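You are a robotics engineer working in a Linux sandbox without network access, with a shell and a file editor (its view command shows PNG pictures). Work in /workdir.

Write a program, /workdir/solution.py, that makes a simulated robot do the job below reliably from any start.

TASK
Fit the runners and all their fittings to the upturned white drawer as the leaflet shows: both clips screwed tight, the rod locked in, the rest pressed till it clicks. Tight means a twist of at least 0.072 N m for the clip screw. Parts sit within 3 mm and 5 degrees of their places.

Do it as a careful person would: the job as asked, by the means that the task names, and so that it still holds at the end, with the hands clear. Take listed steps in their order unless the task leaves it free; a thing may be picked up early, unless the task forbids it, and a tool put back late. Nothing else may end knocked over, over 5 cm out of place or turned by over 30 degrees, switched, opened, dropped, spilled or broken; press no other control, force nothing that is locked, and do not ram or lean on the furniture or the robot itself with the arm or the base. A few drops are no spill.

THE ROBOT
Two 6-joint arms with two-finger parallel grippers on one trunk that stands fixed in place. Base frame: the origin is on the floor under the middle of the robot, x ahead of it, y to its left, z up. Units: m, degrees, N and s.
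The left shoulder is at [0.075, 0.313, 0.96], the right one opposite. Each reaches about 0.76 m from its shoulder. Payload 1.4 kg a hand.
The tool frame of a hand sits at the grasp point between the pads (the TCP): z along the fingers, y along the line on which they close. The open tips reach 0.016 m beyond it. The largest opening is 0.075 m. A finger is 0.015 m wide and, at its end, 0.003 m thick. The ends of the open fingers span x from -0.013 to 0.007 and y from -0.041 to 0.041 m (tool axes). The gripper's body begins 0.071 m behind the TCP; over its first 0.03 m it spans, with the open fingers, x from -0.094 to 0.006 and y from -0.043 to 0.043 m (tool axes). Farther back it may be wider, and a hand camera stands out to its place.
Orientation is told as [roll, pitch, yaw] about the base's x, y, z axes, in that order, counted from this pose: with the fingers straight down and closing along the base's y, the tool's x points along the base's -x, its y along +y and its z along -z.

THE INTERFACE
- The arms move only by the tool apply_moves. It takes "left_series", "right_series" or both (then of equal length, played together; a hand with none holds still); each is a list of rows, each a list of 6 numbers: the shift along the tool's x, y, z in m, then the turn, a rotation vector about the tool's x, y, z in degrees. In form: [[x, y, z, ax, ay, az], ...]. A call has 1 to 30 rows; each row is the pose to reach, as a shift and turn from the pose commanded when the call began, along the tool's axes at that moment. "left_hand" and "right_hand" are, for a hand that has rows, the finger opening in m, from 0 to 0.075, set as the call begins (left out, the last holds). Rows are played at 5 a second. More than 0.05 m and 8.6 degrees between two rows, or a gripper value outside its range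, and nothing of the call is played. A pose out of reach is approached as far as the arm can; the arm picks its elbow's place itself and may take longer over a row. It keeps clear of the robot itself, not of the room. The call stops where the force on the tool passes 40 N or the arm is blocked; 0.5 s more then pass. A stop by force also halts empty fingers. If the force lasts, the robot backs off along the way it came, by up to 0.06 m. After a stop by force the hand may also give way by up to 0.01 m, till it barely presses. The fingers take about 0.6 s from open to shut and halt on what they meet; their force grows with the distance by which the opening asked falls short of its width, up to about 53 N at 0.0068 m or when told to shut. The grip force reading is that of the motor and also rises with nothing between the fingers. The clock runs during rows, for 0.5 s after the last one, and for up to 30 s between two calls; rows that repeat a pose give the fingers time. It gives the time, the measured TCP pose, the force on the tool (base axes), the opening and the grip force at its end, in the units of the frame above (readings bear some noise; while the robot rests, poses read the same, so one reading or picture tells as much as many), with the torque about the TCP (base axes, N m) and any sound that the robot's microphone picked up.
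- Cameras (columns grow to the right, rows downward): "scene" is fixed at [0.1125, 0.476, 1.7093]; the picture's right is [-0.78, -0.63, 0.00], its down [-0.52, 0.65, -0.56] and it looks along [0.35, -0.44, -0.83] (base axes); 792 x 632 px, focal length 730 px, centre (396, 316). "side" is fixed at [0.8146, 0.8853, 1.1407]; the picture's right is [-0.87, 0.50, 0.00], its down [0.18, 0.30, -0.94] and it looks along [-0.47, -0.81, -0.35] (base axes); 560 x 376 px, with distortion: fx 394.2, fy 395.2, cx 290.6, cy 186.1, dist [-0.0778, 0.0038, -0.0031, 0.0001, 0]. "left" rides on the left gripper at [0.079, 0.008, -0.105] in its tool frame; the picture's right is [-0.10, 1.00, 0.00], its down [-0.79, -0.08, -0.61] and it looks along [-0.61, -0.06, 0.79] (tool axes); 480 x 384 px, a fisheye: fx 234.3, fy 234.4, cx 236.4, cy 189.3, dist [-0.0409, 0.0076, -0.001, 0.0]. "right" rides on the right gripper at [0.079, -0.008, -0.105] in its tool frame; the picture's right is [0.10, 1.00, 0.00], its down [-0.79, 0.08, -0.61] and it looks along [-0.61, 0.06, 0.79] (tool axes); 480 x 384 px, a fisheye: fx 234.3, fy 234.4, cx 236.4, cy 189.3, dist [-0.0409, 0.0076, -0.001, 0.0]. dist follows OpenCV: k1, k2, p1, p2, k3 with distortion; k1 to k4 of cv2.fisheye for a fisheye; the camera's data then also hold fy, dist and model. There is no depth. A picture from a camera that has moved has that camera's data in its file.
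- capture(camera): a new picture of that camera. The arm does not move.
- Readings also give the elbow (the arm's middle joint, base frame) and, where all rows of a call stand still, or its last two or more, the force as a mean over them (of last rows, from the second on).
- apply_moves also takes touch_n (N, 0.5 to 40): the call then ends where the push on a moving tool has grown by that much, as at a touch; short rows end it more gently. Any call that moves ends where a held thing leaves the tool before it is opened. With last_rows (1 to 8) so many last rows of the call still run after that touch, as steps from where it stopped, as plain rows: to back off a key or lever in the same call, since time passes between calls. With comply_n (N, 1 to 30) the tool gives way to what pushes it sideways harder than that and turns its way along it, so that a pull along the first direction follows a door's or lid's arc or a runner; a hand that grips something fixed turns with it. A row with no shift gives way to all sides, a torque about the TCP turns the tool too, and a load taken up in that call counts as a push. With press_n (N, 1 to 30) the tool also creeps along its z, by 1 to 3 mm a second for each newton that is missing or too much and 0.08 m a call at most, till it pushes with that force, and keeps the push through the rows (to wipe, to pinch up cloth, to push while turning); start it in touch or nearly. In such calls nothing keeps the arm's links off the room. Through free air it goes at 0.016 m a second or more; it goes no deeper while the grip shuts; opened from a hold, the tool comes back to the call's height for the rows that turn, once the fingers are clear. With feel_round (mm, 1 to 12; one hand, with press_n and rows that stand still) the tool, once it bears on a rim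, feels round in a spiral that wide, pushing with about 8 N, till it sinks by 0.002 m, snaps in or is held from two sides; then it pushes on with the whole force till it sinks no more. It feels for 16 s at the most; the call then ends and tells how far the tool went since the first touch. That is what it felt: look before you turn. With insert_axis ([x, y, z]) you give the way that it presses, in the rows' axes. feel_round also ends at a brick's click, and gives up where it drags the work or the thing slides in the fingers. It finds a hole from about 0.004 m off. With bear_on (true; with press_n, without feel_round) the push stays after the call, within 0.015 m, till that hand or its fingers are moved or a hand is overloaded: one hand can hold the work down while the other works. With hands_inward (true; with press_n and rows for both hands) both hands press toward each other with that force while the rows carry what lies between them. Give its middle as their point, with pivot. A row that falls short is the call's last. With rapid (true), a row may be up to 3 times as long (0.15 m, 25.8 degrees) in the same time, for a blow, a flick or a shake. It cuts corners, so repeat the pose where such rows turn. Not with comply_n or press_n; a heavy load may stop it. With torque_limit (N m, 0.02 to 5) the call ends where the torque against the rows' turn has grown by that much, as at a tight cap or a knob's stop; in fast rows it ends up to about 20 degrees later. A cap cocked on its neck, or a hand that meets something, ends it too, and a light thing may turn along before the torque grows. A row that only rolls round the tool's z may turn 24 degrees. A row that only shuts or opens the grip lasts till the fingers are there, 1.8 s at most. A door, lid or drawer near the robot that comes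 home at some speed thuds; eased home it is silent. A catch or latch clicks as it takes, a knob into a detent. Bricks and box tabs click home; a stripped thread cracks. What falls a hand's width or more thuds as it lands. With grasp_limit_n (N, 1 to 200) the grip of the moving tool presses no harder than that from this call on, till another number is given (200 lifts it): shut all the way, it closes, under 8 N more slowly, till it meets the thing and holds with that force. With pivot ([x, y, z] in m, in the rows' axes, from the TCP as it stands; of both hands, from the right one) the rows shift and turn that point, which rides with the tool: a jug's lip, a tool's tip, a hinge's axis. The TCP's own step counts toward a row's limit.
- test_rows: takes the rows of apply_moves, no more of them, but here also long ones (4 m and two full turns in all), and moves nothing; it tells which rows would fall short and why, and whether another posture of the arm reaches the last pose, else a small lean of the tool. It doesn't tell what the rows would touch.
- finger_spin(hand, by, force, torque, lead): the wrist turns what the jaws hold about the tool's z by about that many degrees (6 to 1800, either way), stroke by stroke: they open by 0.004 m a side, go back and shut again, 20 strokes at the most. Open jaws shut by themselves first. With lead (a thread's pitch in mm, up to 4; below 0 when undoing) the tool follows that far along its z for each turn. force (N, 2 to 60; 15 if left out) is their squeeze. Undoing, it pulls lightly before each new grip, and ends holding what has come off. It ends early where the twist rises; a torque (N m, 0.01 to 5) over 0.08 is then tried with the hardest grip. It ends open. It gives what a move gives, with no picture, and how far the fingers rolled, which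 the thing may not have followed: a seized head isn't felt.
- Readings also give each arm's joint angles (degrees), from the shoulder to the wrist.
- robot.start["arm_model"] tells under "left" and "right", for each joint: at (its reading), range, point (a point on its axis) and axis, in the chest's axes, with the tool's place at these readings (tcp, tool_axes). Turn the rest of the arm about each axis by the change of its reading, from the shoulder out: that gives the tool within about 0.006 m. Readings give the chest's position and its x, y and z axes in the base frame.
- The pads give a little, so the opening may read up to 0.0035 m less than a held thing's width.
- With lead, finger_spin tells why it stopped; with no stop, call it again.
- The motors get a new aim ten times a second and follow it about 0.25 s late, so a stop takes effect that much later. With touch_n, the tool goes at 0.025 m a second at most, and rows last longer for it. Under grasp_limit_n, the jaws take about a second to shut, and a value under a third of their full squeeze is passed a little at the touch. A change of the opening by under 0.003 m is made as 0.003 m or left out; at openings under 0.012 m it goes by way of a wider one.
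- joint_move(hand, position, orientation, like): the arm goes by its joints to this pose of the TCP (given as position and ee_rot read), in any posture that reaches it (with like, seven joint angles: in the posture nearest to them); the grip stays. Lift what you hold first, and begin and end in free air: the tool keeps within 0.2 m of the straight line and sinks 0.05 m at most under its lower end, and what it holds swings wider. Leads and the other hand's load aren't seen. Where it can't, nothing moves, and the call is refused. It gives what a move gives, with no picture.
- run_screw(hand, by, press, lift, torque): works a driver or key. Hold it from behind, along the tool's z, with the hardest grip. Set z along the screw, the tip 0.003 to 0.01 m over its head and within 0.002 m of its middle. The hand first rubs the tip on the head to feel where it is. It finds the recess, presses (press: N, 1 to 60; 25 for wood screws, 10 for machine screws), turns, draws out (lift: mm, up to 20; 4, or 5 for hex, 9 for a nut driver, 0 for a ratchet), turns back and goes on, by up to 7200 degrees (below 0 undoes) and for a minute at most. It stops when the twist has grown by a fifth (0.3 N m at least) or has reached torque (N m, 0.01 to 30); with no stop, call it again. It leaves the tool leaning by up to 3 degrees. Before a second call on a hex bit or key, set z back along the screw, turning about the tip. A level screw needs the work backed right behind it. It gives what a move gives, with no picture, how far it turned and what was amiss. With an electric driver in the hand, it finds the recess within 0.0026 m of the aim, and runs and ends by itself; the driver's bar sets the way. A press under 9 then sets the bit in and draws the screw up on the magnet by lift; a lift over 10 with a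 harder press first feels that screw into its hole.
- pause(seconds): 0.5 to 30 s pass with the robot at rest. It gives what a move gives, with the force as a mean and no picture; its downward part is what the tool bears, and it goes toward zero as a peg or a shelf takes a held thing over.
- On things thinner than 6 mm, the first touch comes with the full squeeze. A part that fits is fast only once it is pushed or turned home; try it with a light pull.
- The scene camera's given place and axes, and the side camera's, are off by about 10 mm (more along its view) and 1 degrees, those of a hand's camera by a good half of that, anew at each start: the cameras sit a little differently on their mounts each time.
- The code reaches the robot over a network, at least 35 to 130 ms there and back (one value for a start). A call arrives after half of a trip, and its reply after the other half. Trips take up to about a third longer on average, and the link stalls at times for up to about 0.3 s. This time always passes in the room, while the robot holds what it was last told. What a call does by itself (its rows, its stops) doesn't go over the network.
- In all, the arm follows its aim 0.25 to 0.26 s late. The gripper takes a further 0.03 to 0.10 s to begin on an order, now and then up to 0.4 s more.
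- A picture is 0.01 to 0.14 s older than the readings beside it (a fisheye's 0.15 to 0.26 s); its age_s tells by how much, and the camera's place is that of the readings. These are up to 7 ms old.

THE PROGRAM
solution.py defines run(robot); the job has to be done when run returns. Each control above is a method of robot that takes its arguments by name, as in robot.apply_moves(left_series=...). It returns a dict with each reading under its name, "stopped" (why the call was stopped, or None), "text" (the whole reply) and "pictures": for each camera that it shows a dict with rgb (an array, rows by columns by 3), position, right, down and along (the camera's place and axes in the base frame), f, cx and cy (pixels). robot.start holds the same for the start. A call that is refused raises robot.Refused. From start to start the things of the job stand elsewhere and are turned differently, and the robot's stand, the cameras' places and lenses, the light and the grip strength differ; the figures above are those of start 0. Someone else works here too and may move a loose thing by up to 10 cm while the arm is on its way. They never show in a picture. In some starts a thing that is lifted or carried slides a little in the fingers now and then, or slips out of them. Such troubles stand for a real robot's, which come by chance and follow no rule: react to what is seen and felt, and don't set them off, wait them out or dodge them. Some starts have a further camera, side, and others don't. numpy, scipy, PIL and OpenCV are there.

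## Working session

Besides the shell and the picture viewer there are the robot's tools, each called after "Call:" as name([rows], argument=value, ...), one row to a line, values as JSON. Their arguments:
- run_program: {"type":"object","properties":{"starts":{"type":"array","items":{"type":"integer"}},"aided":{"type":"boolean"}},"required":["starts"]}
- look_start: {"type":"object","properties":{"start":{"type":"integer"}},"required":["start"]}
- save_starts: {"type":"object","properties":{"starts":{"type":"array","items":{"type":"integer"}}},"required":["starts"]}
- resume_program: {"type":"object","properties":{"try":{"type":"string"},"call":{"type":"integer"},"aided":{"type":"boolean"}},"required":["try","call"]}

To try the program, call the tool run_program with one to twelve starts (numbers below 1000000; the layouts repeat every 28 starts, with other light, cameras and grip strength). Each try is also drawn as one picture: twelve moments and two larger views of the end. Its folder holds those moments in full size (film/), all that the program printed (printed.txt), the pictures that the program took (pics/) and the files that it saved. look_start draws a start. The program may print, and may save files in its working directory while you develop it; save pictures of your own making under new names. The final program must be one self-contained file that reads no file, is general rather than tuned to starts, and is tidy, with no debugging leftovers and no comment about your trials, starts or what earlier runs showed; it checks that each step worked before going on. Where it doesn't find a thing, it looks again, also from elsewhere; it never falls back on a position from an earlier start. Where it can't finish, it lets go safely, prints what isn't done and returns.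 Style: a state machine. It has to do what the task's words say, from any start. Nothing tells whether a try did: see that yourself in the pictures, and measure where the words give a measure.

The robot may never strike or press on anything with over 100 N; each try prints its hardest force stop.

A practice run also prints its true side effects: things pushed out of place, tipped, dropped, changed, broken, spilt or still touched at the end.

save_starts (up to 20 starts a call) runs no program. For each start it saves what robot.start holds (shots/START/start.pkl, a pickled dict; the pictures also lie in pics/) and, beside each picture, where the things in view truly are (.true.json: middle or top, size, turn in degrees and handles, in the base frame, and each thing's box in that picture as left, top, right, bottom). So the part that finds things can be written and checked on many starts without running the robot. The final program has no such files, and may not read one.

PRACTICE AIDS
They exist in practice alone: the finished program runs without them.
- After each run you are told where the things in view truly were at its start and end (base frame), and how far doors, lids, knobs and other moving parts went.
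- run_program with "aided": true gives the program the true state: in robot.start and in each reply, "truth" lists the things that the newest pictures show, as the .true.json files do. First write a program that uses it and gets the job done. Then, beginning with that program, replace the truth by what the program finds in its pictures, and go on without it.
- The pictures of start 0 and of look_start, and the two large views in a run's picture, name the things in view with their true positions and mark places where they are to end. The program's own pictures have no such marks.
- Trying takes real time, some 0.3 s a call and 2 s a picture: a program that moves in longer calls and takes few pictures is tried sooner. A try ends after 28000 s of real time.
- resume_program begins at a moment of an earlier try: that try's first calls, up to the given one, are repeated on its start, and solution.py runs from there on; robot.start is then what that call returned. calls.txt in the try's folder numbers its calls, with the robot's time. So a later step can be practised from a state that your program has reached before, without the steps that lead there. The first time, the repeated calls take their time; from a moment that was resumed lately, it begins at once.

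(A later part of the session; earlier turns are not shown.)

View /workdir/v/a.png

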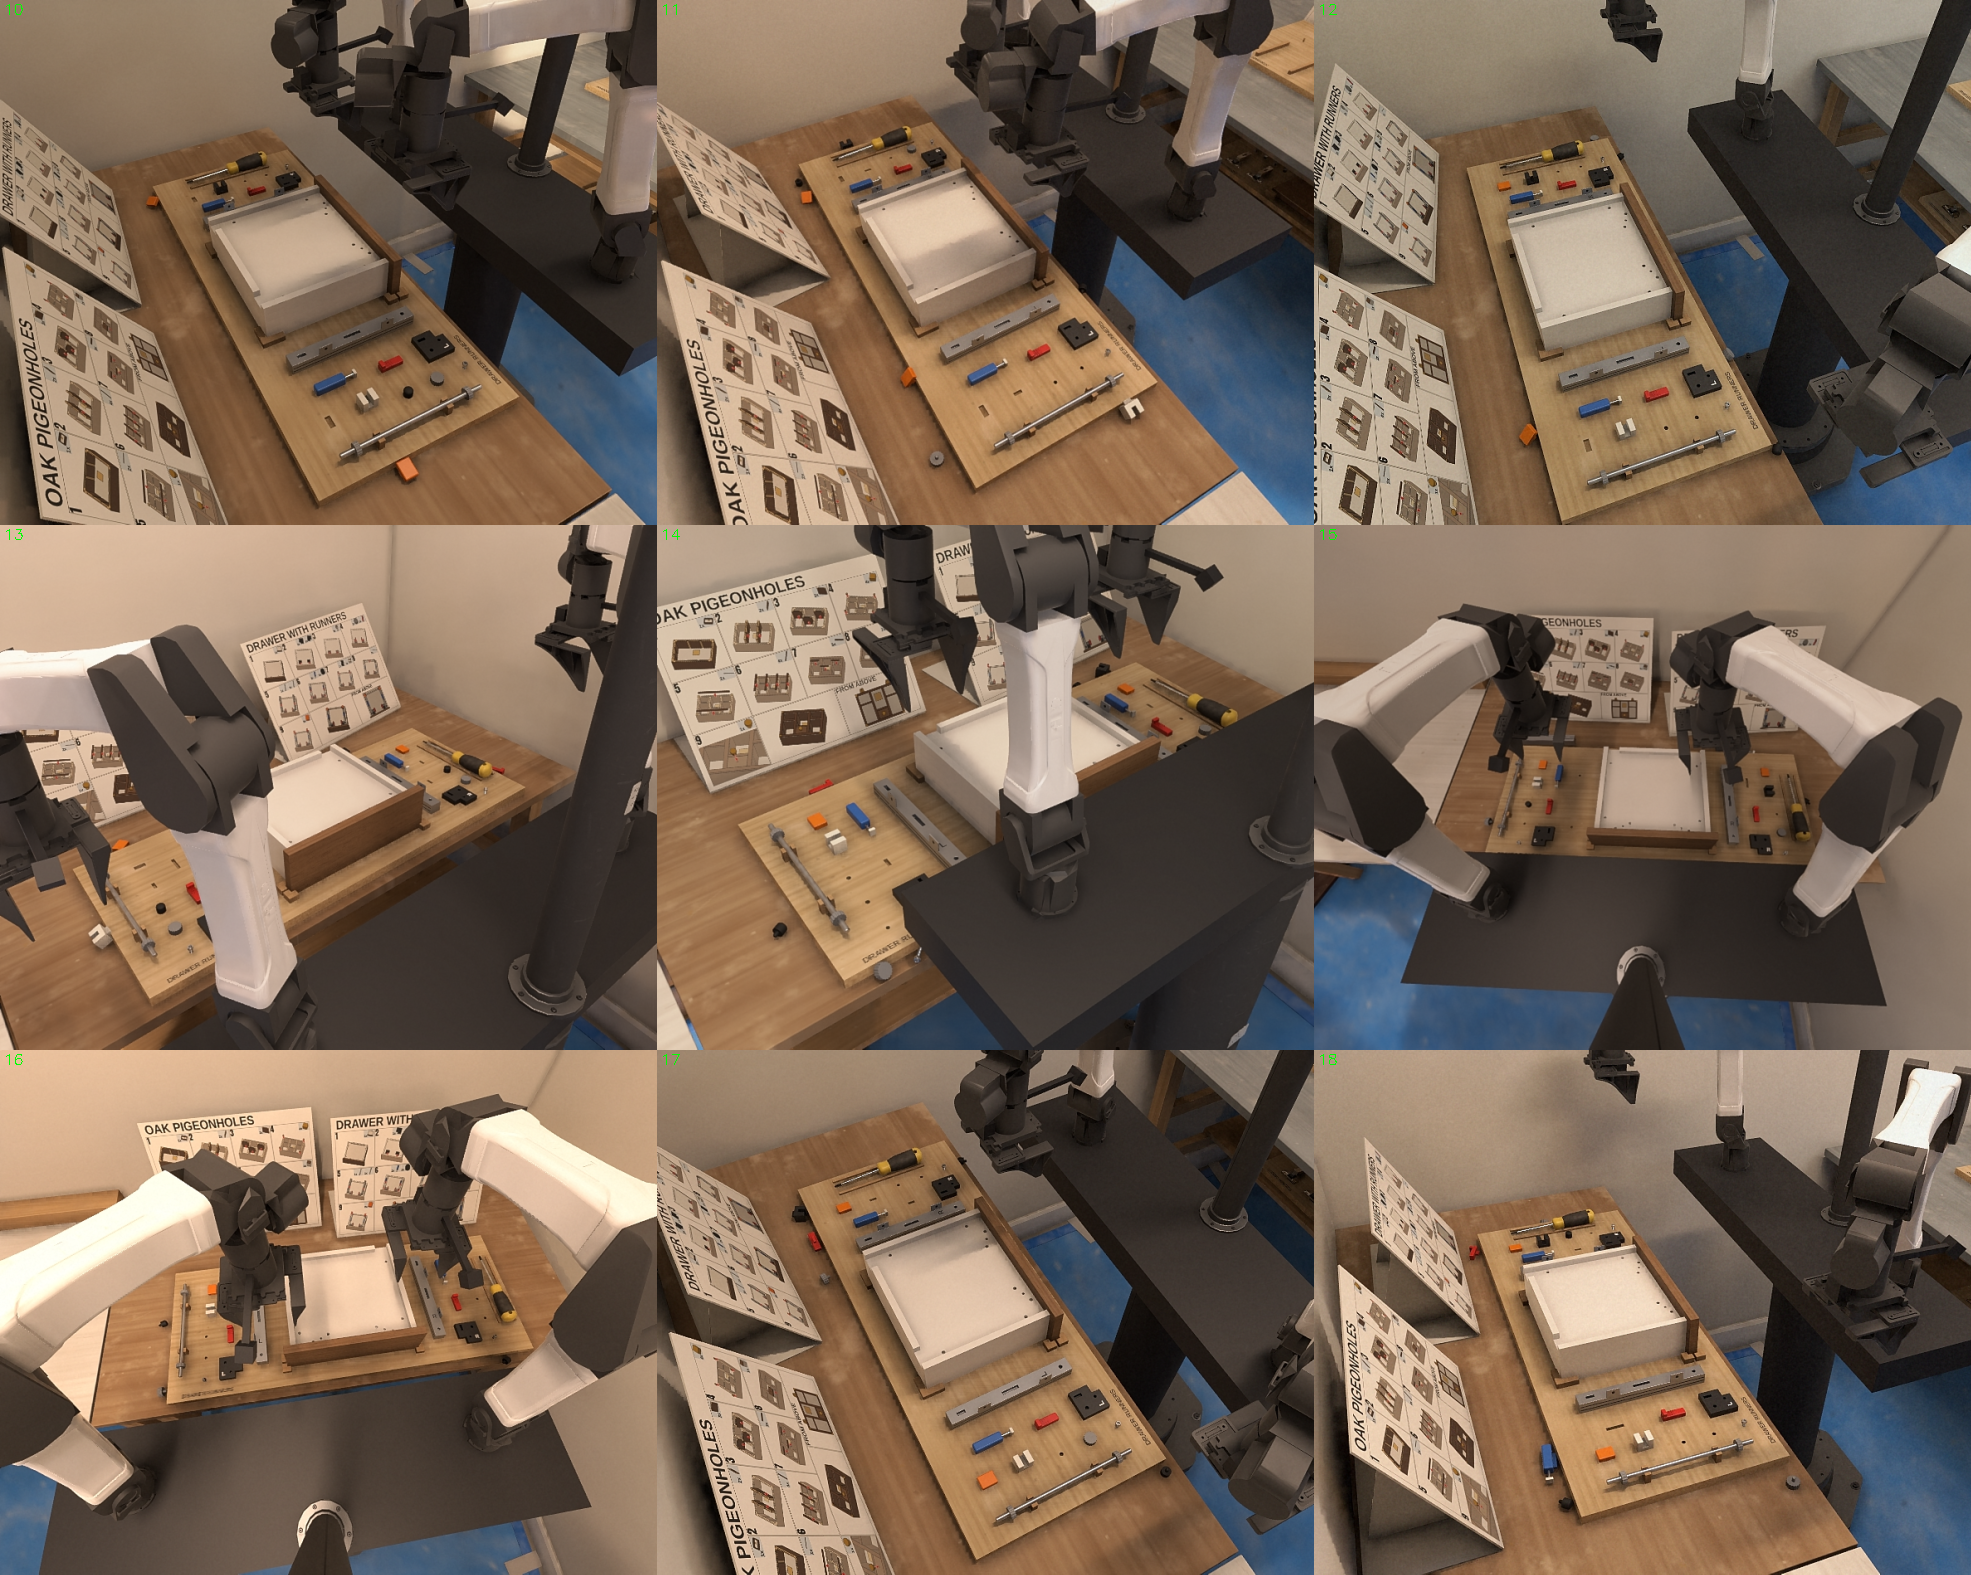

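View /workdir/v/b.png

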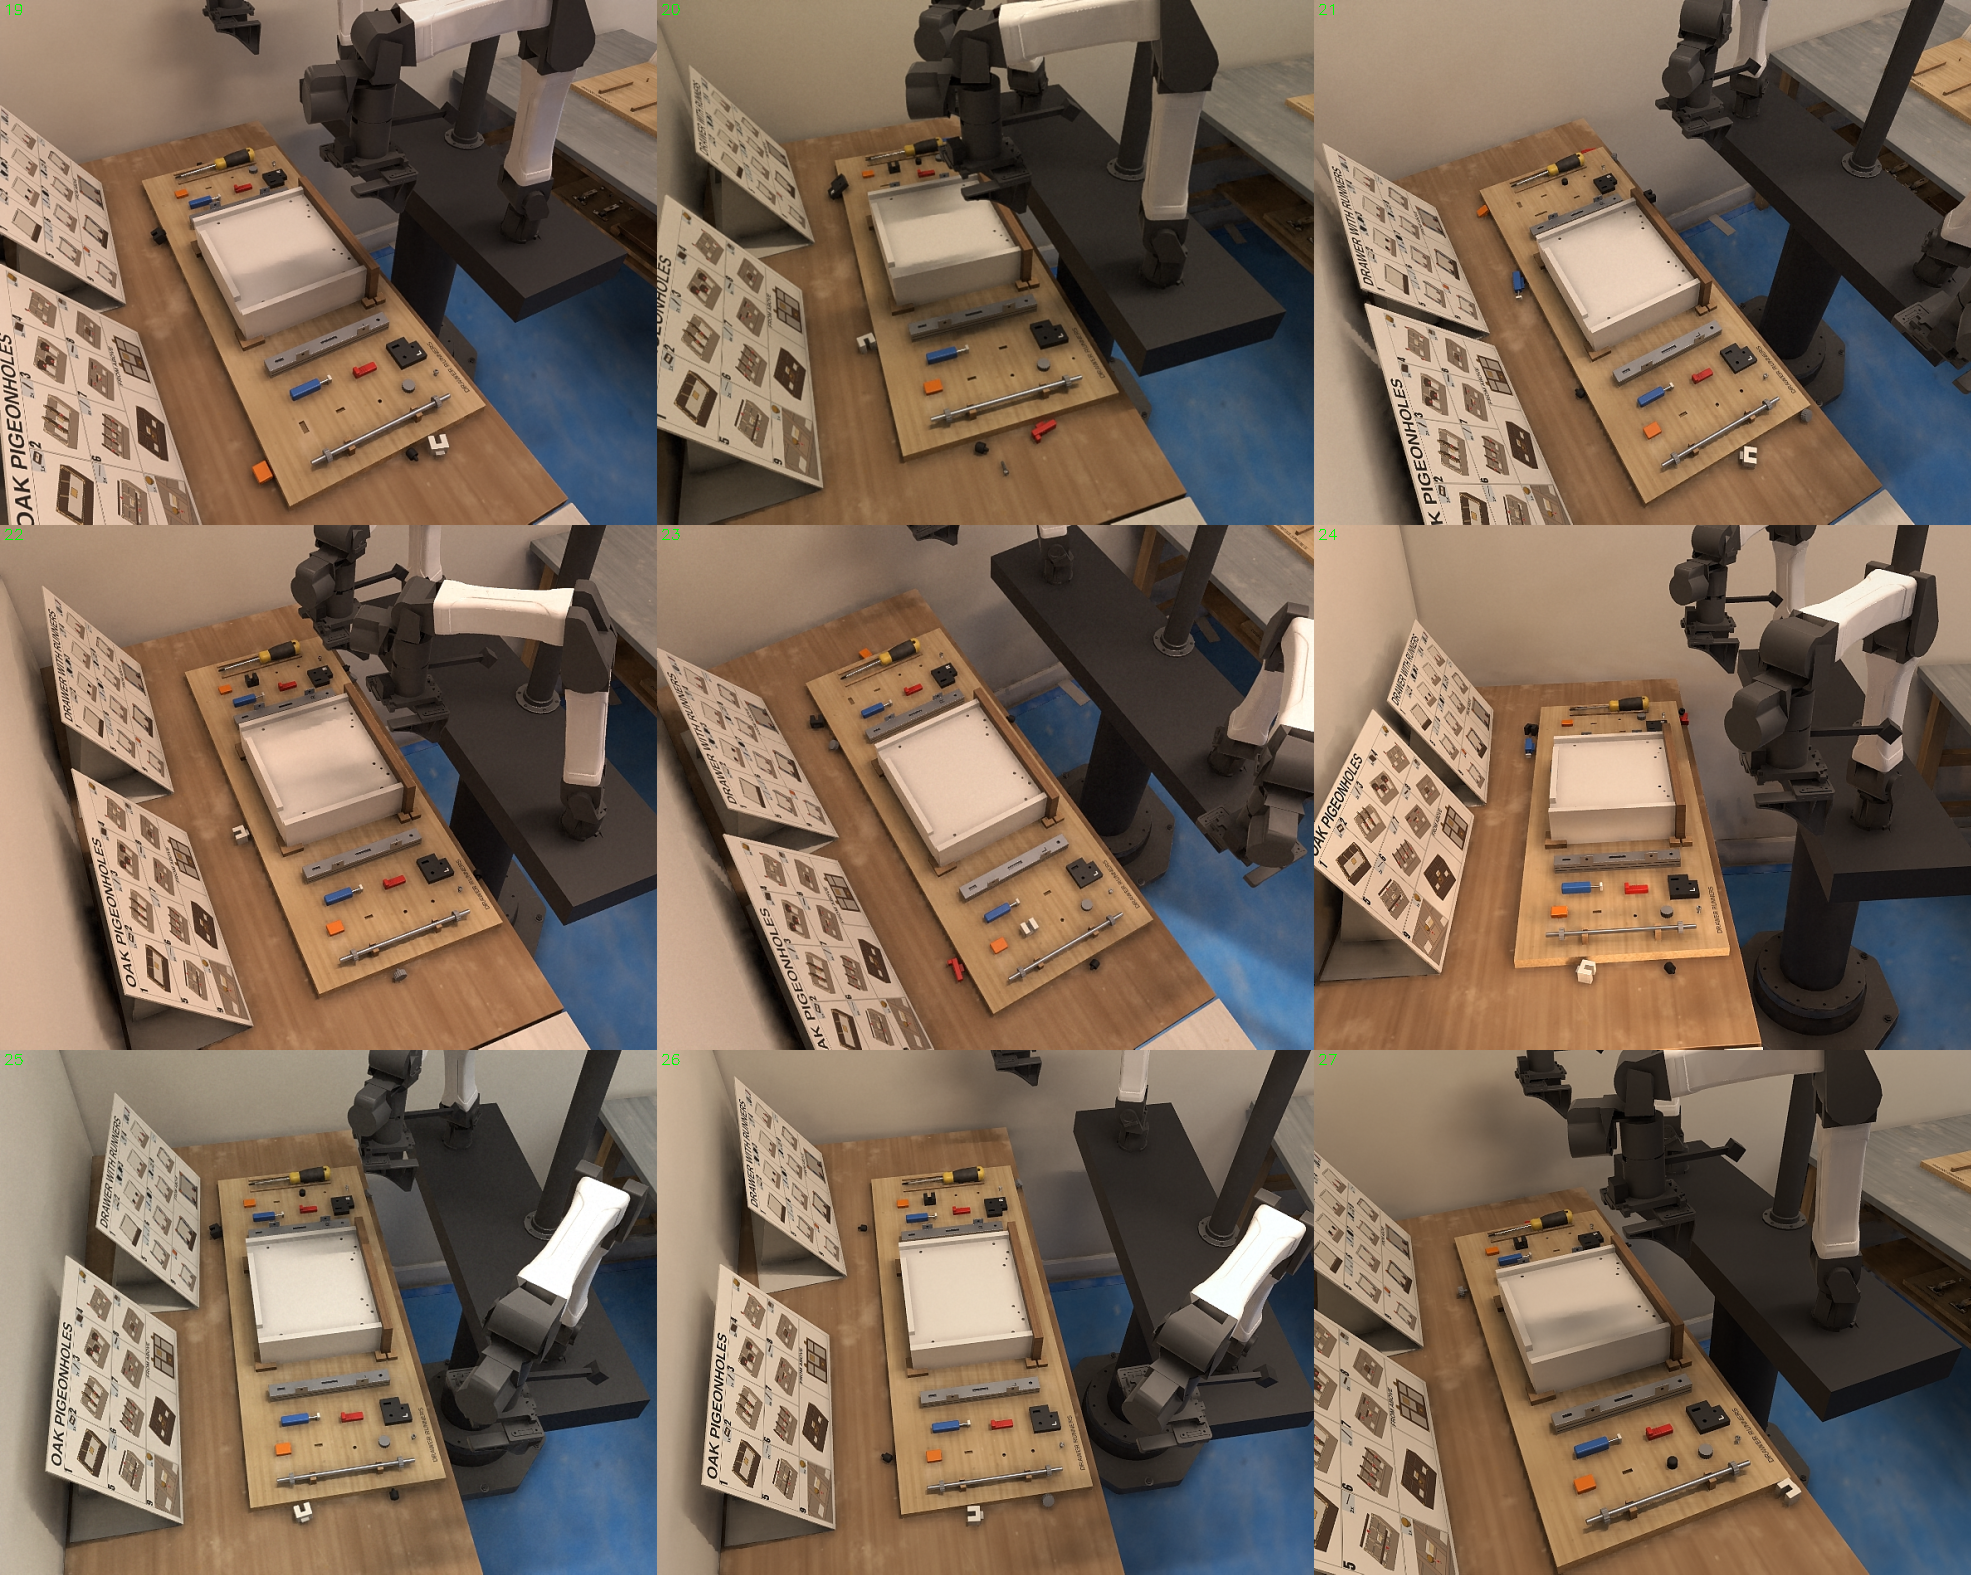

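```bash
cd /workdir; cat > solution.py <<'E'
import numpy as np, time, os, pickle
from scipy.spatial.transform import Rotation as Rot
R0=np.diag([-1.,1,-1])
def rot(rpy): return Rot.from_euler('xyz',rpy,degrees=True).as_matrix()@R0
def run(robot):
    print(os.getcwd(), os.cpu_count())
    s=robot.start
    print(s.get('truth'))
    cmd={h:(np.array(s[h+'_position']),rot(s[h+'_ee_rot'])) for h in('left','right')}
    def go(h,p,rpy,**k):
        p0,Ra=cmd[h];Rb=rot(rpy);p=np.array(p)
        d=Ra.T@(p-p0);w=Rot.from_matrix(Ra.T@Rb).as_rotvec(degrees=True)
        n=int(max(np.linalg.norm(d)/0.03,np.linalg.norm(w)/7))+1
        rows=[list(np.r_[d,w]*(i+1)/n) for i in range(n)]
        t=time.time()
        r=robot.apply_moves(**{h+'_series':rows},**k)
        cmd[h]=(p,Rb)
        print('GO',h,p,rpy,'real',time.time()-t,list(r['pictures']),[k for k in r])
        print(r['text'])
        return r
    go('right',[0.45,-0.2,0.92],[0,0,0])
    t=time.time();r=robot.capture(camera='right');print(time.time()-t,r['text'],[k for k in r]);print(r.get('truth'))
    print(robot.test_rows(right_series=[[-0.3,0,0.15,0,0,0]])['text'])
    go('right',[0.62,-0.2,0.9],[0,-35,0])
    robot.capture(camera='right')
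    go('right',[0.74,-0.2,0.88],[0,-50,0])
    robot.capture(camera='right')
    r=robot.capture(camera='scene')
    print(r.get('truth'))
E
```

```text
(no output)
```

Call:
run_program(starts=[0], aided=true)

```text
start 0: the program ran to its end; ended at 7 s after 8 calls; force stops 0; side effects: none; picture: runs/004_start0/film.png
truly, at the start (base frame, m): left locking clip middle [0.388, 0.34, 0.741], turned -90.0 degrees; right locking clip middle [0.388, -0.23, 0.741], turned -90.0 degrees; pinion rod middle [0.503, 0.451, 0.756], turned 0.0 degrees; clip screw middle [0.368, 0.4, 0.739], turned -90.0 degrees; release lever middle [0.7, 0.24, 0.727], turned -86.0 degrees; height wheel middle [0.423, 0.4, 0.739], turned -90.0 degrees; left runner middle [0.503, 0.267, 0.754], turned -90.0 degrees; end buffer middle [0.691, 0.403, 0.728], turned 44.0 degrees; soft close damper middle [0.568, 0.33, 0.743], turned -90.0 degrees; white rod bearing middle [0.701, 0.15, 0.731], turned -22.0 degrees; rod lock middle [0.608, 0.385, 0.74], turned -90.0 degrees; clip screw middle [0.368, -0.29, 0.739], turned -90.0 degrees; release lever middle [0.472, -0.23, 0.743], turned -90.0 degrees; height wheel middle [0.423, -0.29, 0.739], turned -90.0 degrees; right runner middle [0.503, -0.157, 0.754], turned -90.0 degrees; end buffer middle [0.696, -0.283, 0.728], turned -33.0 degrees
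truly, at the end (base frame, m): left locking clip middle [0.388, 0.34, 0.741], turned -90.0 degrees; right locking clip middle [0.388, -0.23, 0.741], turned -90.0 degrees; pinion rod middle [0.503, 0.451, 0.756], turned 0.0 degrees; clip screw middle [0.368, 0.4, 0.739], turned -90.0 degrees; release lever middle [0.7, 0.24, 0.727], turned -86.0 degrees; height wheel middle [0.423, 0.4, 0.739], turned -90.0 degrees; left runner middle [0.503, 0.267, 0.754], turned -90.0 degrees; end buffer middle [0.691, 0.403, 0.728], turned 44.0 degrees; soft close damper middle [0.568, 0.33, 0.743], turned -90.0 degrees; white rod bearing middle [0.701, 0.15, 0.731], turned -22.0 degrees; rod lock middle [0.608, 0.385, 0.74], turned -90.0 degrees; clip screw middle [0.368, -0.29, 0.739], turned -90.0 degrees; release lever middle [0.472, -0.23, 0.743], turned -90.0 degrees; height wheel middle [0.423, -0.29, 0.739], turned -90.0 degrees; right runner middle [0.503, -0.157, 0.754], turned -90.0 degrees; end buffer middle [0.696, -0.283, 0.728], turned -33.0 degrees
 m and 2.0 degrees)
right joints allow a turn about the tool's z of: [10.0, -120.0]
chest position: [-0.0001, 0.0001, 0.96]
chest axes: [[1.0, 0.0, 0.0], [0.0, 1.0, 0.0], [0.0, 0.0, 1.0]]
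[{'name': 'left locking clip', 'centre': [0.388, 0.34, 0.741], 'size': [0.052, 0.052, 0.018], 'yaw': -90.0, 'tilt': 0, 'foot_top_z': [0.732, 0.75]}, {'name': 'right locking clip', 'centre': [0.388, -0.23, 0.741], 'size': [0.052, 0.052, 0.018], 'yaw': -90.0, 'tilt': 0, 'foot_top_z': [0.732, 0.75]}, {'name': 'pinion rod', 'centre': [0.503, 0.451, 0.756], 'size': [0.248, 0.02, 0.02], 'yaw': 0.0, 'tilt': 9, 'foot_top_z': [0.744, 0.767]}, {'name': 'clip screw', 'centre': [0.368, 0.4, 0.739], 'size': [0.009, 0.009, 0.022], 'yaw': -90.0, 'tilt': 0, 'foot_top_z': [0.728, 0.75]}, {'name': 'release lever', 'centre': [0.7, 0.24, 0.727], 'size': [0.014, 0.042, 0.025], 'yaw': -86.0, 'tilt': 90, 'foot_top_z': [0.72, 0.734]}, {'name': 'height wheel', 'centre': [0.423, 0.4, 0.739], 'size': [0.022, 0.022, 0.017], 'yaw': -90.0, 'tilt': 0, 'foot_top_z': [0.731, 0.748]}, {'name': 'left runner', 'centre': [0.503, 0.267, 0.754], 'size': [0.026, 0.234, 0.044], 'yaw': -90.0, 'tilt': 0, 'foot_top_z': [0.732, 0.776]}, {'name': 'end buffer', 'centre': [0.691, 0.403, 0.728], 'size': [0.016, 0.016, 0.021], 'yaw': 44.0, 'tilt': 91, 'foot_top_z': [0.717, 0.739]}, {'name': 'soft close damper', 'centre': [0.568, 0.33, 0.743], 'size': [0.016, 0.073, 0.022], 'yaw': -90.0, 'tilt': 0, 'foot_top_z': [0.732, 0.754]}, {'name': 'white rod bearing', 'centre': [0.701, 0.15, 0.731], 'size': [0.022, 0.028, 0.028], 'yaw': -22.0, 'tilt': 90, 'foot_top_z': [0.72, 0.742]}, {'name': 'rod lock', 'centre': [0.608, 0.385, 0.74], 'size': [0.022, 0.028, 0.014], 'yaw': -90.0, 'tilt': 0, 'foot_top_z': [0.733, 0.747]}, {'name': 'clip screw', 'centre': [0.368, -0.29, 0.739], 'size': [0.009, 0.009, 0.022], 'yaw': -90.0, 'tilt': 0, 'foot_top_z': [0.728, 0.75]}, {'name': 'release lever', 'centre': [0.472, -0.23, 0.743], 'size': [0.014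, 0.042, 0.025], 'yaw': -90.0, 'tilt': 0, 'foot_top_z': [0.731, 0.756]}, {'name': 'height wheel', 'centre': [0.423, -0.29, 0.739], 'size': [0.022, 0.022, 0.017], 'yaw': -90.0, 'tilt': 0, 'foot_top_z': [0.731, 0.748]}, {'name': 'right runner', 'centre': [0.503, -0.157, 0.754], 'size': [0.026, 0.234, 0.044], 'yaw': -90.0, 'tilt': 0, 'foot_top_z': [0.732, 0.776]}, {'name': 'end buffer', 'centre': [0.696, -0.283, 0.728], 'size': [0.016, 0.016, 0.021], 'yaw': -33.0, 'tilt': 91, 'foot_top_z': [0.72, 0.736]}]
```

```bash
cd /workdir; ls -R runs/004_start0; cat runs/004_start0/calls.txt | cut -c1-200; grep -v "^\[{" runs/004_start0/printed.txt | cut -c1-700 | head -70
```

```text
runs/004_start0:
calls.txt
film
film.png
pics
printed.txt
solution.py

runs/004_start0/film:
00_0s.png
01_0s.png
02_7s.png
03_7s.png
04_7s.png
05_7s.png
06_7s.png
07_7s.png
08_7s.png
09_7s.png
10_7s.png
11_7s.png

runs/004_start0/pics:
000_left.json
000_left.png
000_right.json
000_right.png
000_scene.json
000_scene.png
000_side.json
000_side.png
002_right.json
002_right.png
005_right.json
005_right.png
008_right.json
008_right.png
009_scene.json
009_scene.png
1 2.6 s apply_moves
2 2.7 s capture
3 2.9 s test_rows
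4 4.8 s apply_moves
5 5.0 s capture
6 6.8 s apply_moves
7 7.0 s capture
8 7.1 s capture
/workdir/runs/004_start0 2
GO right [ 0.45 -0.2   0.92] [0, 0, 0] real 1.1456661224365234 [] ['stopped', 'text', 't', 'left_position', 'left_ee_rot', 'left_ft_force', 'left_moment', 'left_grip_width', 'left_grasp_force', 'left_joint angles', 'left_elbow', 'right_position', 'right_ee_rot', 'right_ft_force', 'right_moment', 'right_grip_width', 'right_grasp_force', 'right_joint angles', 'right_elbow', "right joints allow a turn about the tool's z of", 'chest position', 'chest axes', 'truth', 'pictures']
t: 2.6
left_position: [0.2343, 0.4931, 0.9938]
left_ee_rot: [0.6, -0.1, 0.7]
left_ft_force: [0.7, -0.5, 1.6]
left_moment: [0.03, -0.04, 0.01]
left_grip_width: 0.0749
left_grasp_force: 0.1
left_joint angles: [-41.3, 3.9, 0.0, 97.4, 78.3, 90.4, -40.6]
left_elbow: [0.0889, 0.3251, 1.223]
right_position: [0.4525, -0.202, 0.9256]
right_ee_rot: [0.3, -1.4, 0.9]
right_ft_force: [-8.1, -2.9, -2.7]
right_moment: [0.0, -0.1, 0.06]
right_grip_width: 0.0749
right_grasp_force: 0.1
right_joint angles: [12.8, 39.8, 0.0, 63.0, 75.7, 90.0, 11.9]
right_elbow: [0.2442, -0.258, 1.163]
right joints allow a turn about the tool's z of: [100.0, -130.0]
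chest position: [-0.0001, 0.0001, 0.96]
chest axes: [[1.0, 0.0, 0.0], [0.0, 1.0, 0.0], [0.0, 0.0, 1.0]]
0.9201469421386719 taken ['stopped', 'text', 'taken', 'truth', 'pictures']
right hand would fall short: row 1 (row 1: joint 4 at its end (1 is at the shoulder); short by 0.27 m and 0.0 degrees; no clear posture reaches the last pose from here)
GO right [ 0.62 -0.2   0.9 ] [0, -35, 0] real 0.955636739730835 [] ['stopped', 'text', 't', 'left_position', 'left_ee_rot', 'left_ft_force', 'left_moment', 'left_grip_width', 'left_grasp_force', 'left_joint angles', 'left_elbow', 'right_position', 'right_ee_rot', 'right_ft_force', 'right_moment', 'right_grip_width', 'right_grasp_force', 'right_joint angles', 'right_elbow', "right joints allow a turn about the tool's z of", 'chest position', 'chest axes', 'truth', 'pictures']
t: 4.8
left_position: [0.2343, 0.4931, 0.9938]
left_ee_rot: [0.6, -0.1, 0.7]
left_ft_force: [0.9, -0.4, -0.9]
left_moment: [-0.01, 0.01, 0.0]
left_grip_width: 0.0749
left_grasp_force: 0.1
left_joint angles: [-41.3, 3.9, 0.0, 97.4, 78.3, 90.4, -40.6]
left_elbow: [0.0889, 0.3251, 1.223]
right_position: [0.6112, -0.1969, 0.9045]
right_ee_rot: [0.6, -33.8, -0.2]
right_ft_force: [-7.6, -1.4, -0.1]
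right_moment: [0.05, 0.09, 0.03]
right_grip_width: 0.0749
right_grasp_force: 0.1
right_joint angles: [11.6, 47.0, 0.0, 59.3, 40.4, 96.0, 9.9]
right_elbow: [0.269, -0.257, 1.14]
right joints allow a turn about the tool's z of: [110.0, -130.0]
chest position: [-0.0001, 0.0001, 0.96]
chest axes: [[1.0, 0.0, 0.0], [0.0, 1.0, 0.0], [0.0, 0.0, 1.0]]
GO right [ 0.74 -0.2   0.88] [0, -50, 0] real 1.117081642150879 [] ['stopped', 'text', 't', 'left_position', 'left_ee_rot', 'left_ft_force', 'left_moment', 'left_grip_width', 'left_grasp_force', 'left_joint angles', 'left_elbow', 'right_position', 'right_ee_rot', 'right_ft_force', 'right_moment', 'right_grip_width', 'right_grasp_force', 'right_joint angles', 'right_elbow', 'right hand out of reach, approached as far as the arm can', "right joints allow a turn about the tool's z of", 'chest position', 'chest axes', 'truth', 'pictures']
t: 6.8
left_position: [0.2343, 0.4931, 0.9938]
left_ee_rot: [0.6, -0.1, 0.7]
left_ft_force: [0.1, -0.2, -0.8]
left_moment: [-0.03, 0.03, 0.0]
left_grip_width: 0.0749
left_grasp_force: 0.0
left_joint angles: [-41.3, 3.9, 0.0, 97.4, 78.3, 90.4, -40.6]
left_elbow: [0.0889, 0.3251, 1.223]
right_position: [0.7178, -0.1961, 0.8792]
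right_ee_rot: [0.7, -46.6, -0.2]
right_ft_force: [0.9, 1.3, -0.5]
right_moment: [0.05, 0.1, 0.01]
right_grip_width: 0.0749
right_grasp_force: 0.1
right_joint angles: [10.2, 75.3, 0.0, 17.1, 41.4, 96.9, 7.2]
right_elbow: [0.331, -0.251, 1.0271]
right hand out of reach, approached as far as the arm can: row 5 (row 5: the arm is stretched; short by 0.019 m and 2.0 degrees)
right joints allow a turn about the tool's z of: [10.0, -120.0]
chest position: [-0.0001, 0.0001, 0.96]
chest axes: [[1.0, 0.0, 0.0], [0.0, 1.0, 0.0], [0.0, 0.0, 1.0]]
```

View /workdir/runs/004_start0/film.png

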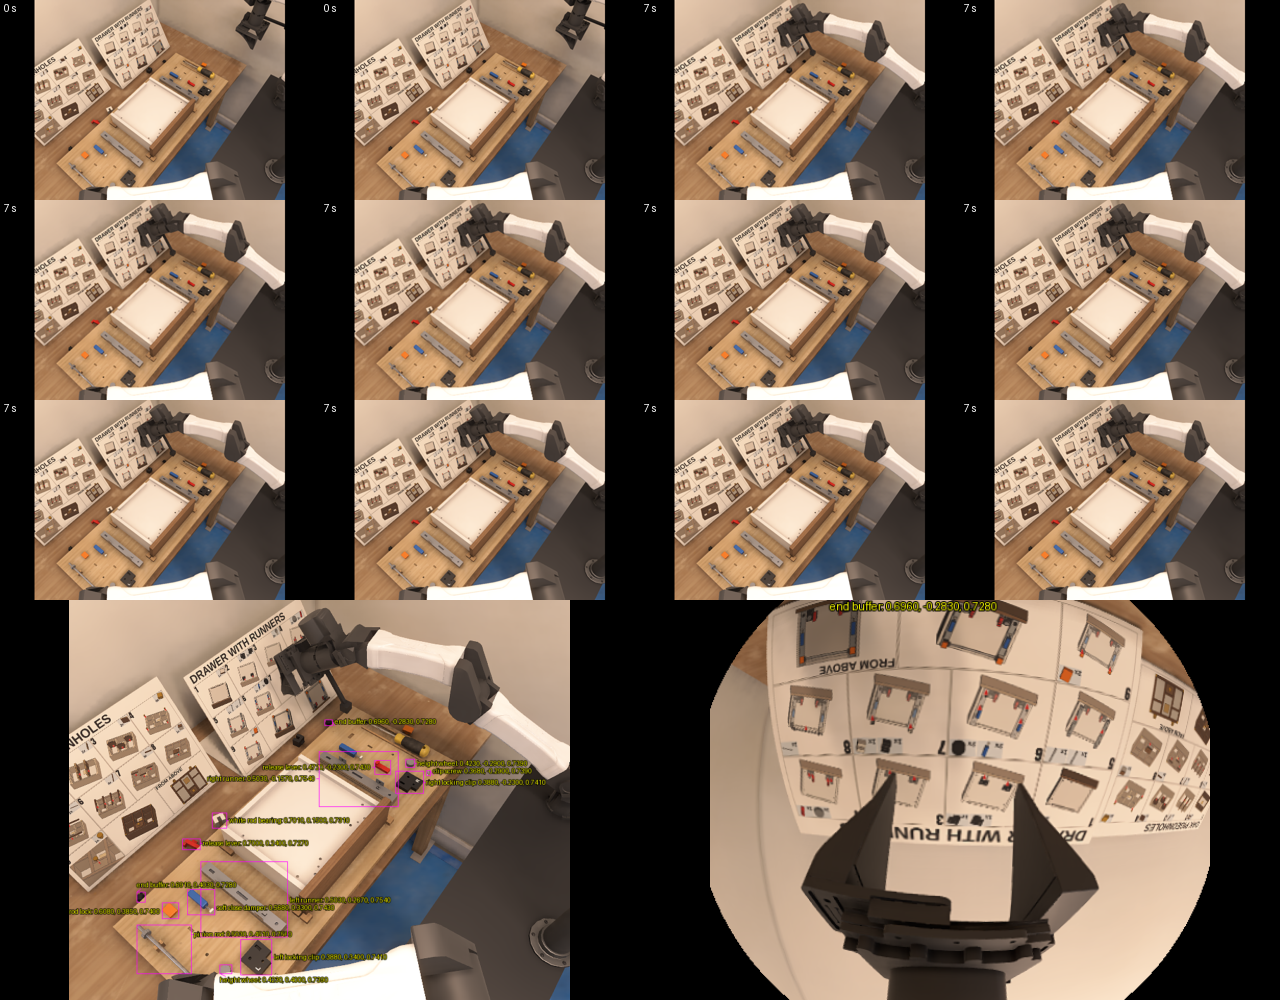

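```bash
cd /workdir; mkdir -p src; cat > tools/c.py <<'E'
import pickle, numpy as np
np.set_printoptions(precision=4,suppress=True)
for s in [0,1,2,15]:
  st=pickle.load(open(f'shots/{s}/start.pkl','rb'))
  for h in ('left','right'):
    m=st['arm_model'][h]
    P=np.array(m['point']);A=np.array(m['axis']);q=np.array(m['at']);T=np.array(m['tool_axes']);tcp=np.array(m['tcp'])
    r=np.cross(A[1],[0,0,1]); 
    pl=lambda p:np.array([(p-P[0])@r,p[2],(p-P[0])@A[1]])
    u=pl(P[3])-pl(P[1]); f=pl(P[4])-pl(P[3])
    # wrist = closest point between axes 5 and 6
    t=np.linalg.lstsq(np.c_[A[5],-A[6]],P[6]-P[5],rcond=None)[0]; W=P[5]+t[0]*A[5]
    w=pl(W)-pl(P[4])
    ang=lambda v:np.degrees(np.arctan2(v[0],v[1]))
    print(s,h,pl(P[1]),'L',np.linalg.norm(u),np.linalg.norm(f),np.linalg.norm(w),'ang',ang(u)-q[1],ang(f)-q[1]-q[3],ang(w)-q[1]-q[3]-q[4],'a5',np.degrees(np.arctan2(A[5]@r,A[5][2]))-q[1]-q[3]-q[4],'W',T@(W-tcp), tcp+st['chest position']-st[h+'_position'])
    c=st['pictures'][h];print('    ',c['f'],c['fy'],c['cx'],c['cy'],c['dist'],c['rgb'].shape,T@(c['position']-st[h+'_position']),T@c['along'])
E
python3 tools/c.py
```

```text
0 left [0.02 0.   0.  ] L 0.26401911268534217 0.2522509102689403 0.07399429001916351 ang 0.004539267764977595 -13.741106550735836 0.04106510997189616 a5 -89.99403054592214 W [-0.044  -0.     -0.1663] [0. 0. 0.]
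     234.3 234.4 236.4 189.3 [-0.0409  0.0076 -0.001   0.    ] (384, 480, 3) [ 0.0796  0.0072 -0.1044] [-0.6089 -0.0605  0.791 ]
0 right [0.02 0.   0.  ] L 0.26403238311758087 0.2522622847508174 0.0740269419427919 ang -0.014061985781480324 -13.761873353890905 -360.02870601329323 a5 -270.0078843668818 W [-0.044  -0.0001 -0.1664] [ 0.0001  0.     -0.0002]
     234.3 234.4 236.4 189.3 [-0.0409  0.0076 -0.001   0.    ] (384, 480, 3) [ 0.0787 -0.0078 -0.1049] [-0.6087  0.0586  0.7912]
1 left [ 0.02  0.   -0.  ] L 0.2639663935666054 0.2522629991186758 0.0739824762935967 ang -0.007875886564740142 -13.774578462667108 -359.9841716710485 a5 -89.99992201539925 W [-0.044  -0.     -0.1664] [-0.      0.0003  0.    ]
     234.3 234.4 236.4 189.3 [-0.0409  0.0076 -0.001   0.    ] (384, 480, 3) [ 0.0798  0.0086 -0.1045] [-0.6089 -0.0581  0.7912]
1 right [0.02 0.   0.  ] L 0.2640196938967046 0.25233327084346996 0.07394509128729802 ang -0.0027419246758739746 -13.752133764186723 -359.97320398619127 a5 -269.99759568197567 W [-0.0439 -0.0001 -0.1664] [0.0003 0.0002 0.    ]
     234.3 234.4 236.4 189.3 [-0.0409  0.0076 -0.001   0.    ] (384, 480, 3) [ 0.0791 -0.008  -0.1051] [-0.6087  0.0611  0.791 ]
2 left [ 0.02  0.   -0.  ] L 0.26399671506616024 0.2522575741702779 0.07398249035686055 ang -0.006474602293500276 -13.76209242329297 0.007461208733971603 a5 -90.00007145239239 W [-0.0441 -0.     -0.1663] [-0.0003  0.0003  0.    ]
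     234.3 234.4 236.4 189.3 [-0.0409  0.0076 -0.001   0.    ] (384, 480, 3) [ 0.0801  0.0073 -0.1045] [-0.6078 -0.0597  0.7919]
2 right [0.02   0.     0.0001] L 0.2640128793733724 0.2522895210484922 0.07393186838693648 ang -0.003667127915679913 -13.753466714098238 -360.02671597328526 a5 -270.0034910411634 W [-0.0441  0.     -0.1663] [ 0.0003  0.     -0.0003]
     234.3 234.4 236.4 189.3 [-0.0409  0.0076 -0.001   0.    ] (384, 480, 3) [ 0.0789 -0.0077 -0.1048] [-0.6078  0.0596  0.7919]
15 left [ 0.02  0.   -0.  ] L 0.26403093584340337 0.25224832745955267 0.07401580910100466 ang -0.007200954054646047 -13.751549923658942 0.0026864354559990034 a5 -89.99291870180512 W [-0.044  -0.0001 -0.1663] [-0.0001  0.0004 -0.    ]
     234.3 234.4 236.4 189.3 [-0.0409  0.0076 -0.001   0.    ] (384, 480, 3) [ 0.0799  0.0077 -0.1044] [-0.6084 -0.0608  0.7913]
15 right [0.02 0.   0.  ] L 0.2640193047370476 0.2522196399228299 0.07399212814936833 ang 0.0018883965575682282 -13.762091405223956 -359.96722260530436 a5 -269.99853976469603 W [-0.0439 -0.     -0.1664] [ 0.0002  0.0001 -0.0001]
     234.3 234.4 236.4 189.3 [-0.0409  0.0076 -0.001   0.    ] (384, 480, 3) [ 0.0789 -0.0077 -0.1048] [-0.6081  0.0582  0.7917]
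```

```bash
cd /workdir; cat > src/a_base.py <<'E'
import math
import time

import cv2
import numpy as np
from scipy.spatial.transform import Rotation

MM = 1e-3
EX, EY, EZ = np.eye(3)
DOWN = np.diag([-1.0, 1.0, -1.0])


# ---------------------------------------------------------------- rigid motions

def vec(*values):
    return np.array(values, float)


def unit(v):
    return v / max(np.linalg.norm(v), 1e-12)


def norm(v):
    return float(np.linalg.norm(v))


def exp3(w):
    return cv2.Rodrigues(np.asarray(w, float))[0]


def log3(R):
    return Rotation.from_matrix(R).as_rotvec()


def turn(axis, degrees):
    return exp3(unit(np.asarray(axis, float)) * math.radians(degrees))


def angle(R):
    return math.degrees(math.acos(min(1.0, max(-1.0, (R[0, 0] + R[1, 1] + R[2, 2] - 1) / 2))))


def between(a, b):
    return math.degrees(math.acos(min(1.0, max(-1.0, float(unit(a) @ unit(b))))))


def pose(R=None, p=(0, 0, 0)):
    T = np.eye(4)
    if R is not None:
        T[:3, :3] = R
    T[:3, 3] = p
    return T


def inv(T):
    return pose(T[:3, :3].T, -T[:3, :3].T @ T[:3, 3])


def apply(T, points):
    return np.asarray(points) @ T[:3, :3].T + T[:3, 3]


def shifted(T, d):
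    return pose(T[:3, :3], T[:3, 3] + d)


def blend(A, B, s):
    R = A[:3, :3] @ exp3(s * log3(A[:3, :3].T @ B[:3, :3]))
    return pose(R, A[:3, 3] + s * (B[:3, 3] - A[:3, 3]))


def gap(A, B):
    return norm(A[:3, 3] - B[:3, 3]), angle(A[:3, :3].T @ B[:3, :3])


def from_rpy(rpy):
    return Rotation.from_euler('xyz', rpy, degrees=True).as_matrix() @ DOWN


# ---------------------------------------------------------------- arm kinematics

UPPER, FORE, LINK, FORE_BEND = 0.264, 0.25226, 0.074, math.radians(13.76)
WRIST = vec(-0.044, 0, -0.1663)
LOW = np.radians([-140, -88, 2, -88, -88, -118])
HIGH = np.radians([140, 118, 175, 88, 88, 118])
SIGN = {'left': 1, 'right': -1}


def rot_x(a):
    c, s = math.cos(a), math.sin(a)
    return np.array([[1, 0, 0], [0, c, -s], [0, s, c]])


def rot_y(a):
    c, s = math.cos(a), math.sin(a)
    return np.array([[c, 0, s], [0, 1, 0], [-s, 0, c]])


def rot_z(a):
    c, s = math.cos(a), math.sin(a)
    return np.array([[c, -s, 0], [s, c, 0], [0, 0, 1]])


def shoulder(hand):
    return vec(0.06, 0.3 * SIGN[hand], 0.96)


def chain(hand, q):
    """The tool's pose, and a point on each joint's axis with that axis."""
    Z = rot_z(q[0])
    along = lambda a: Z @ vec(math.sin(a), 0, math.cos(a))
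    p1 = shoulder(hand) + 0.02 * Z[:, 0]
    p2 = p1 + UPPER * along(q[1])
    p3 = p2 + FORE * along(q[1] + q[2] - FORE_BEND)
    p4 = p3 + LINK * along(q[1] + q[2] + q[3])
    R4 = Z @ rot_y(q[1] + q[2] + q[3])
    R = R4 @ rot_x(q[4]) @ rot_z(q[5])
    points = np.array([shoulder(hand), p1, p2, p3, p4, p4])
    axes = np.array([EZ, Z[:, 1], Z[:, 1], Z[:, 1], R4[:, 0], R[:, 2]])
    return pose(R, p4 - R @ WRIST), points, axes


def forward(hand, q):
    return chain(hand, q)[0]


def jacobian(hand, q):
    T, points, axes = chain(hand, q)
    return np.vstack([np.cross(axes, T[:3, 3] - points).T, axes.T])


def solve_many(hand, R, p):
    """Elbow-up joint angles for many tool poses, and their room (degrees) to the nearest limit."""
    w = p + R @ WRIST - shoulder(hand)
    q0 = np.arctan2(w[:, 1], w[:, 0])
    c, s = np.cos(q0)[:, None], np.sin(q0)[:, None]
    radial, side = c * R[:, 0] + s * R[:, 1], c * R[:, 1] - s * R[:, 0]
    q4 = -np.arcsin(np.clip(side[:, 2], -1, 1))
    q5 = np.arctan2(side[:, 0], side[:, 1])
    total = np.arctan2(radial[:, 2], R[:, 2, 2]) % (2 * math.pi)
    r = np.hypot(w[:, 0], w[:, 1]) - 0.02 - LINK * np.sin(total)
    z = w[:, 2] - LINK * np.cos(total)
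    cosine = (r * r + z * z - UPPER ** 2 - FORE ** 2) / (2 * UPPER * FORE)
    bend = np.arccos(np.clip(cosine, -1, 1))
    q1 = np.arctan2(r, z) - np.arctan2(FORE * np.sin(bend), UPPER + FORE * np.cos(bend))
    q2 = bend + FORE_BEND
    q = np.stack([q0, q1, q2, total - q1 - q2, q4, q5], 1)
    room = np.degrees(np.minimum(q - LOW, HIGH - q).min(1))
    stretch = np.where(cosine < 1, (np.degrees(bend) - 16) / 2, -8 - 300 * (cosine - 1))
    return q, np.minimum(room, stretch)


def solve(hand, T):
    q, room = solve_many(hand, T[None, :3, :3], T[None, :3, 3])
    return q[0], float(room[0])


def read_joints(hand, reply):
    a = reply[hand + '_joint angles']
    m = -SIGN[hand]
    return np.radians([m * a[0], a[1], a[3], a[4], m * (a[5] - 90), m * a[6]])


def read_pose(hand, reply):
    return pose(from_rpy(reply[hand + '_ee_rot']), reply[hand + '_position'])


def rows_of(start, poses):
    back = inv(start)
    steps = [back @ T for T in poses]
    return [[float(v) for v in np.r_[S[:3, 3], np.degrees(log3(S[:3, :3]))]] for S in steps]

E
cat > src/x_simple.py <<'E'
import pickle
class Simple:
    def __init__(s,robot):
        s.r=robot; s.last=robot.start
        s.cmd={h:read_pose(h,robot.start) for h in SIGN}
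        s.log=[]
    def play(s,h,poses,**k):
        for i in range(0,len(poses),30):
            ch=poses[i:i+30]
            r=s.r.apply_moves(**{h+'_series':rows_of(s.cmd[h],ch)},**k)
            s.cmd[h]=ch[-1]; s.last=r
            s.log.append(('move',h,ch[-1],k,{a:b for a,b in r.items() if a not in('pictures',)}))
            if r['stopped']: print('STOP',r['stopped'])
        return r
    def line(s,h,T,step=0.03,**k):
        d,a=gap(s.cmd[h],T); n=int(max(d/step,a/7))+1
        return s.play(h,[blend(s.cmd[h],T,(i+1)/n) for i in range(n)],**k)
    def joint(s,h,T,**k):
        q0,_=solve(h,s.cmd[h]);q1,room=solve(h,T)
        if room<0: print('unreachable',h,T[:3,3],room); return None
        n=1
        while True:
            P=[forward(h,q0+(q1-q0)*i/n) for i in range(n+1)]
            if all(gap(a,b)[0]<0.04 and gap(a,b)[1]<8 for a,b in zip(P,P[1:])): break
            n+=1
        return s.play(h,P[1:-1]+[T],**k)
    def cap(s,c):
        r=s.r.capture(camera=c)
        s.log.append(('cap',c,r['pictures'][c],r.get('truth')))
        return r['pictures'][c]
    def save(s): pickle.dump(s.log,open('log.pkl','wb'))
E
cat > src/x_survey.py <<'E'
def run(robot):
    S=Simple(robot)
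    rod=[t for t in robot.start['truth'] if t['name']=='pinion rod'][0]['centre']
    c=vec(rod[0],rod[1]-0.3955,0.732)
    for h in SIGN:
        sg=SIGN[h]
        S.joint(h,pose(DOWN,[0.25,0.45*sg,0.95]))
    for h in SIGN:
        sg=SIGN[h]
        L=[]
        # (x,y,z,pitch,roll,yaw) relative to the board
        for (x,y,z,pi,ro,ya) in [(-0.03,0.30,0.16,15,0,0),(-0.05,0.33,0.06,10,0,0),(-0.04,0.27,0.075,0,0,0),(0.04,0.33,0.06,10,0,0),(0.12,0.33,0.06,10,0,0),(0.14,0.24,0.075,0,0,0),
              (0.12,0.33,0.06,0,0,80),(0.02,0.33,0.06,0,0,80),(-0.08,0.33,0.06,0,0,80),(-0.08,0.27,0.075,0,0,-80),(0.02,0.27,0.075,0,0,-80),(0.12,0.27,0.075,0,0,-80),(0.12,0.40,0.07,0,0,-80),(-0.06,0.40,0.07,0,0,-80),
              (0.0,0.25,0.17,0,0,0),(-0.03,0.09,0.13,10,0,0),(0.10,0.09,0.13,0,0,0),(0.17,0.09,0.13,-10,0,0),(0.1,0.07,0.13,0,0,-80),(-0.07,0.07,0.13,0,0,-80),(0.0,0.0,0.2,10,0,0),(0.0,0.25,0.2,0,0,0)]:
            T=pose(from_rpy([0,0,ya*sg])@DOWN.T@from_rpy([ro,pi,0]),c+vec(x,y*sg,z))
            if S.joint(h,T) is not None: S.cap(h)
        if h=='right':
            for (x,y,z,pi) in [(0.30,-0.15,0.14,-20),(0.34,-0.15,0.17,-30),(0.34,-0.25,0.17,-30),(0.28,-0.25,0.10,-10),(0.37,-0.15,0.22,-35),(0.37,-0.25,0.22,-35)]:
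                if S.joint(h,pose(from_rpy([0,pi,0]),c+vec(x-0.03,y,z))) is not None: S.cap(h)
            S.joint(h,pose(DOWN,[0.4,-0.3,0.95]))
        S.joint(h,pose(DOWN,[0.25,0.45*sg,0.95]))
    S.save()
E
cat src/a_base.py src/x_simple.py src/x_survey.py > solution.py
cat > tools/c.py <<'E'
import sys,pickle;sys.path.insert(0,'src')
from a_base import *
for s in range(5):
  st=pickle.load(open(f'shots/{s}/start.pkl','rb'))
  for h in SIGN:
    q=read_joints(h,st);T=read_pose(h,st);print(gap(forward(h,q),T),np.degrees(solve(h,T)[0]-q).round(2),solve(h,T)[1])
E
python3 tools/c.py
```

```text
(0.00019909640190300123, 0.0670759981353256) [ 0.02 -0.03  0.04 -0.08  0.01  0.03] 9.780255636739865
(0.0003124417654565375, 0.03052136389401299) [-0.06 -0.03 -0.01  0.03 -0.03 -0.06] 9.171475814270897
(0.0003085268574435456, 0.014393309470160931) [-0.02 -0.01 -0.06  0.06 -0.01 -0.03] 8.642416912828018
(0.00020096109097462612, 0.0822626143684806) [ 0.04 -0.03  0.03 -0.08  0.03  0.04] 9.076918740471102
(0.0006081101833042122, 0.020902267446508478) [-0.12  0.04 -0.06  0.01 -0.02 -0.12] 9.491275373872877
(0.000506099371937244, 0.07719938299174674) [ 0.01 -0.02 -0.04  0.12  0.05  0.01] 8.877159615235387
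(0.0003898363110021834, 0.0988008919744053) [-0.06  0.07 -0.07  0.01  0.01  0.04] 8.085268724576968
(0.0003538739545390291, 0.06302882565674406) [ 0.06 -0.07  0.04 -0.03 -0.01  0.06] 3.726719675604113
(0.0003885346084050546, 0.12120888606820548) [-0.07 -0.07  0.03 -0.02 -0.01  0.03] 7.5193797858740865
(0.0005415256525807754, 0.10008385336591671) [-0.07 -0.03 -0.01 -0.05  0.03 -0.07] 8.54942992230335
```

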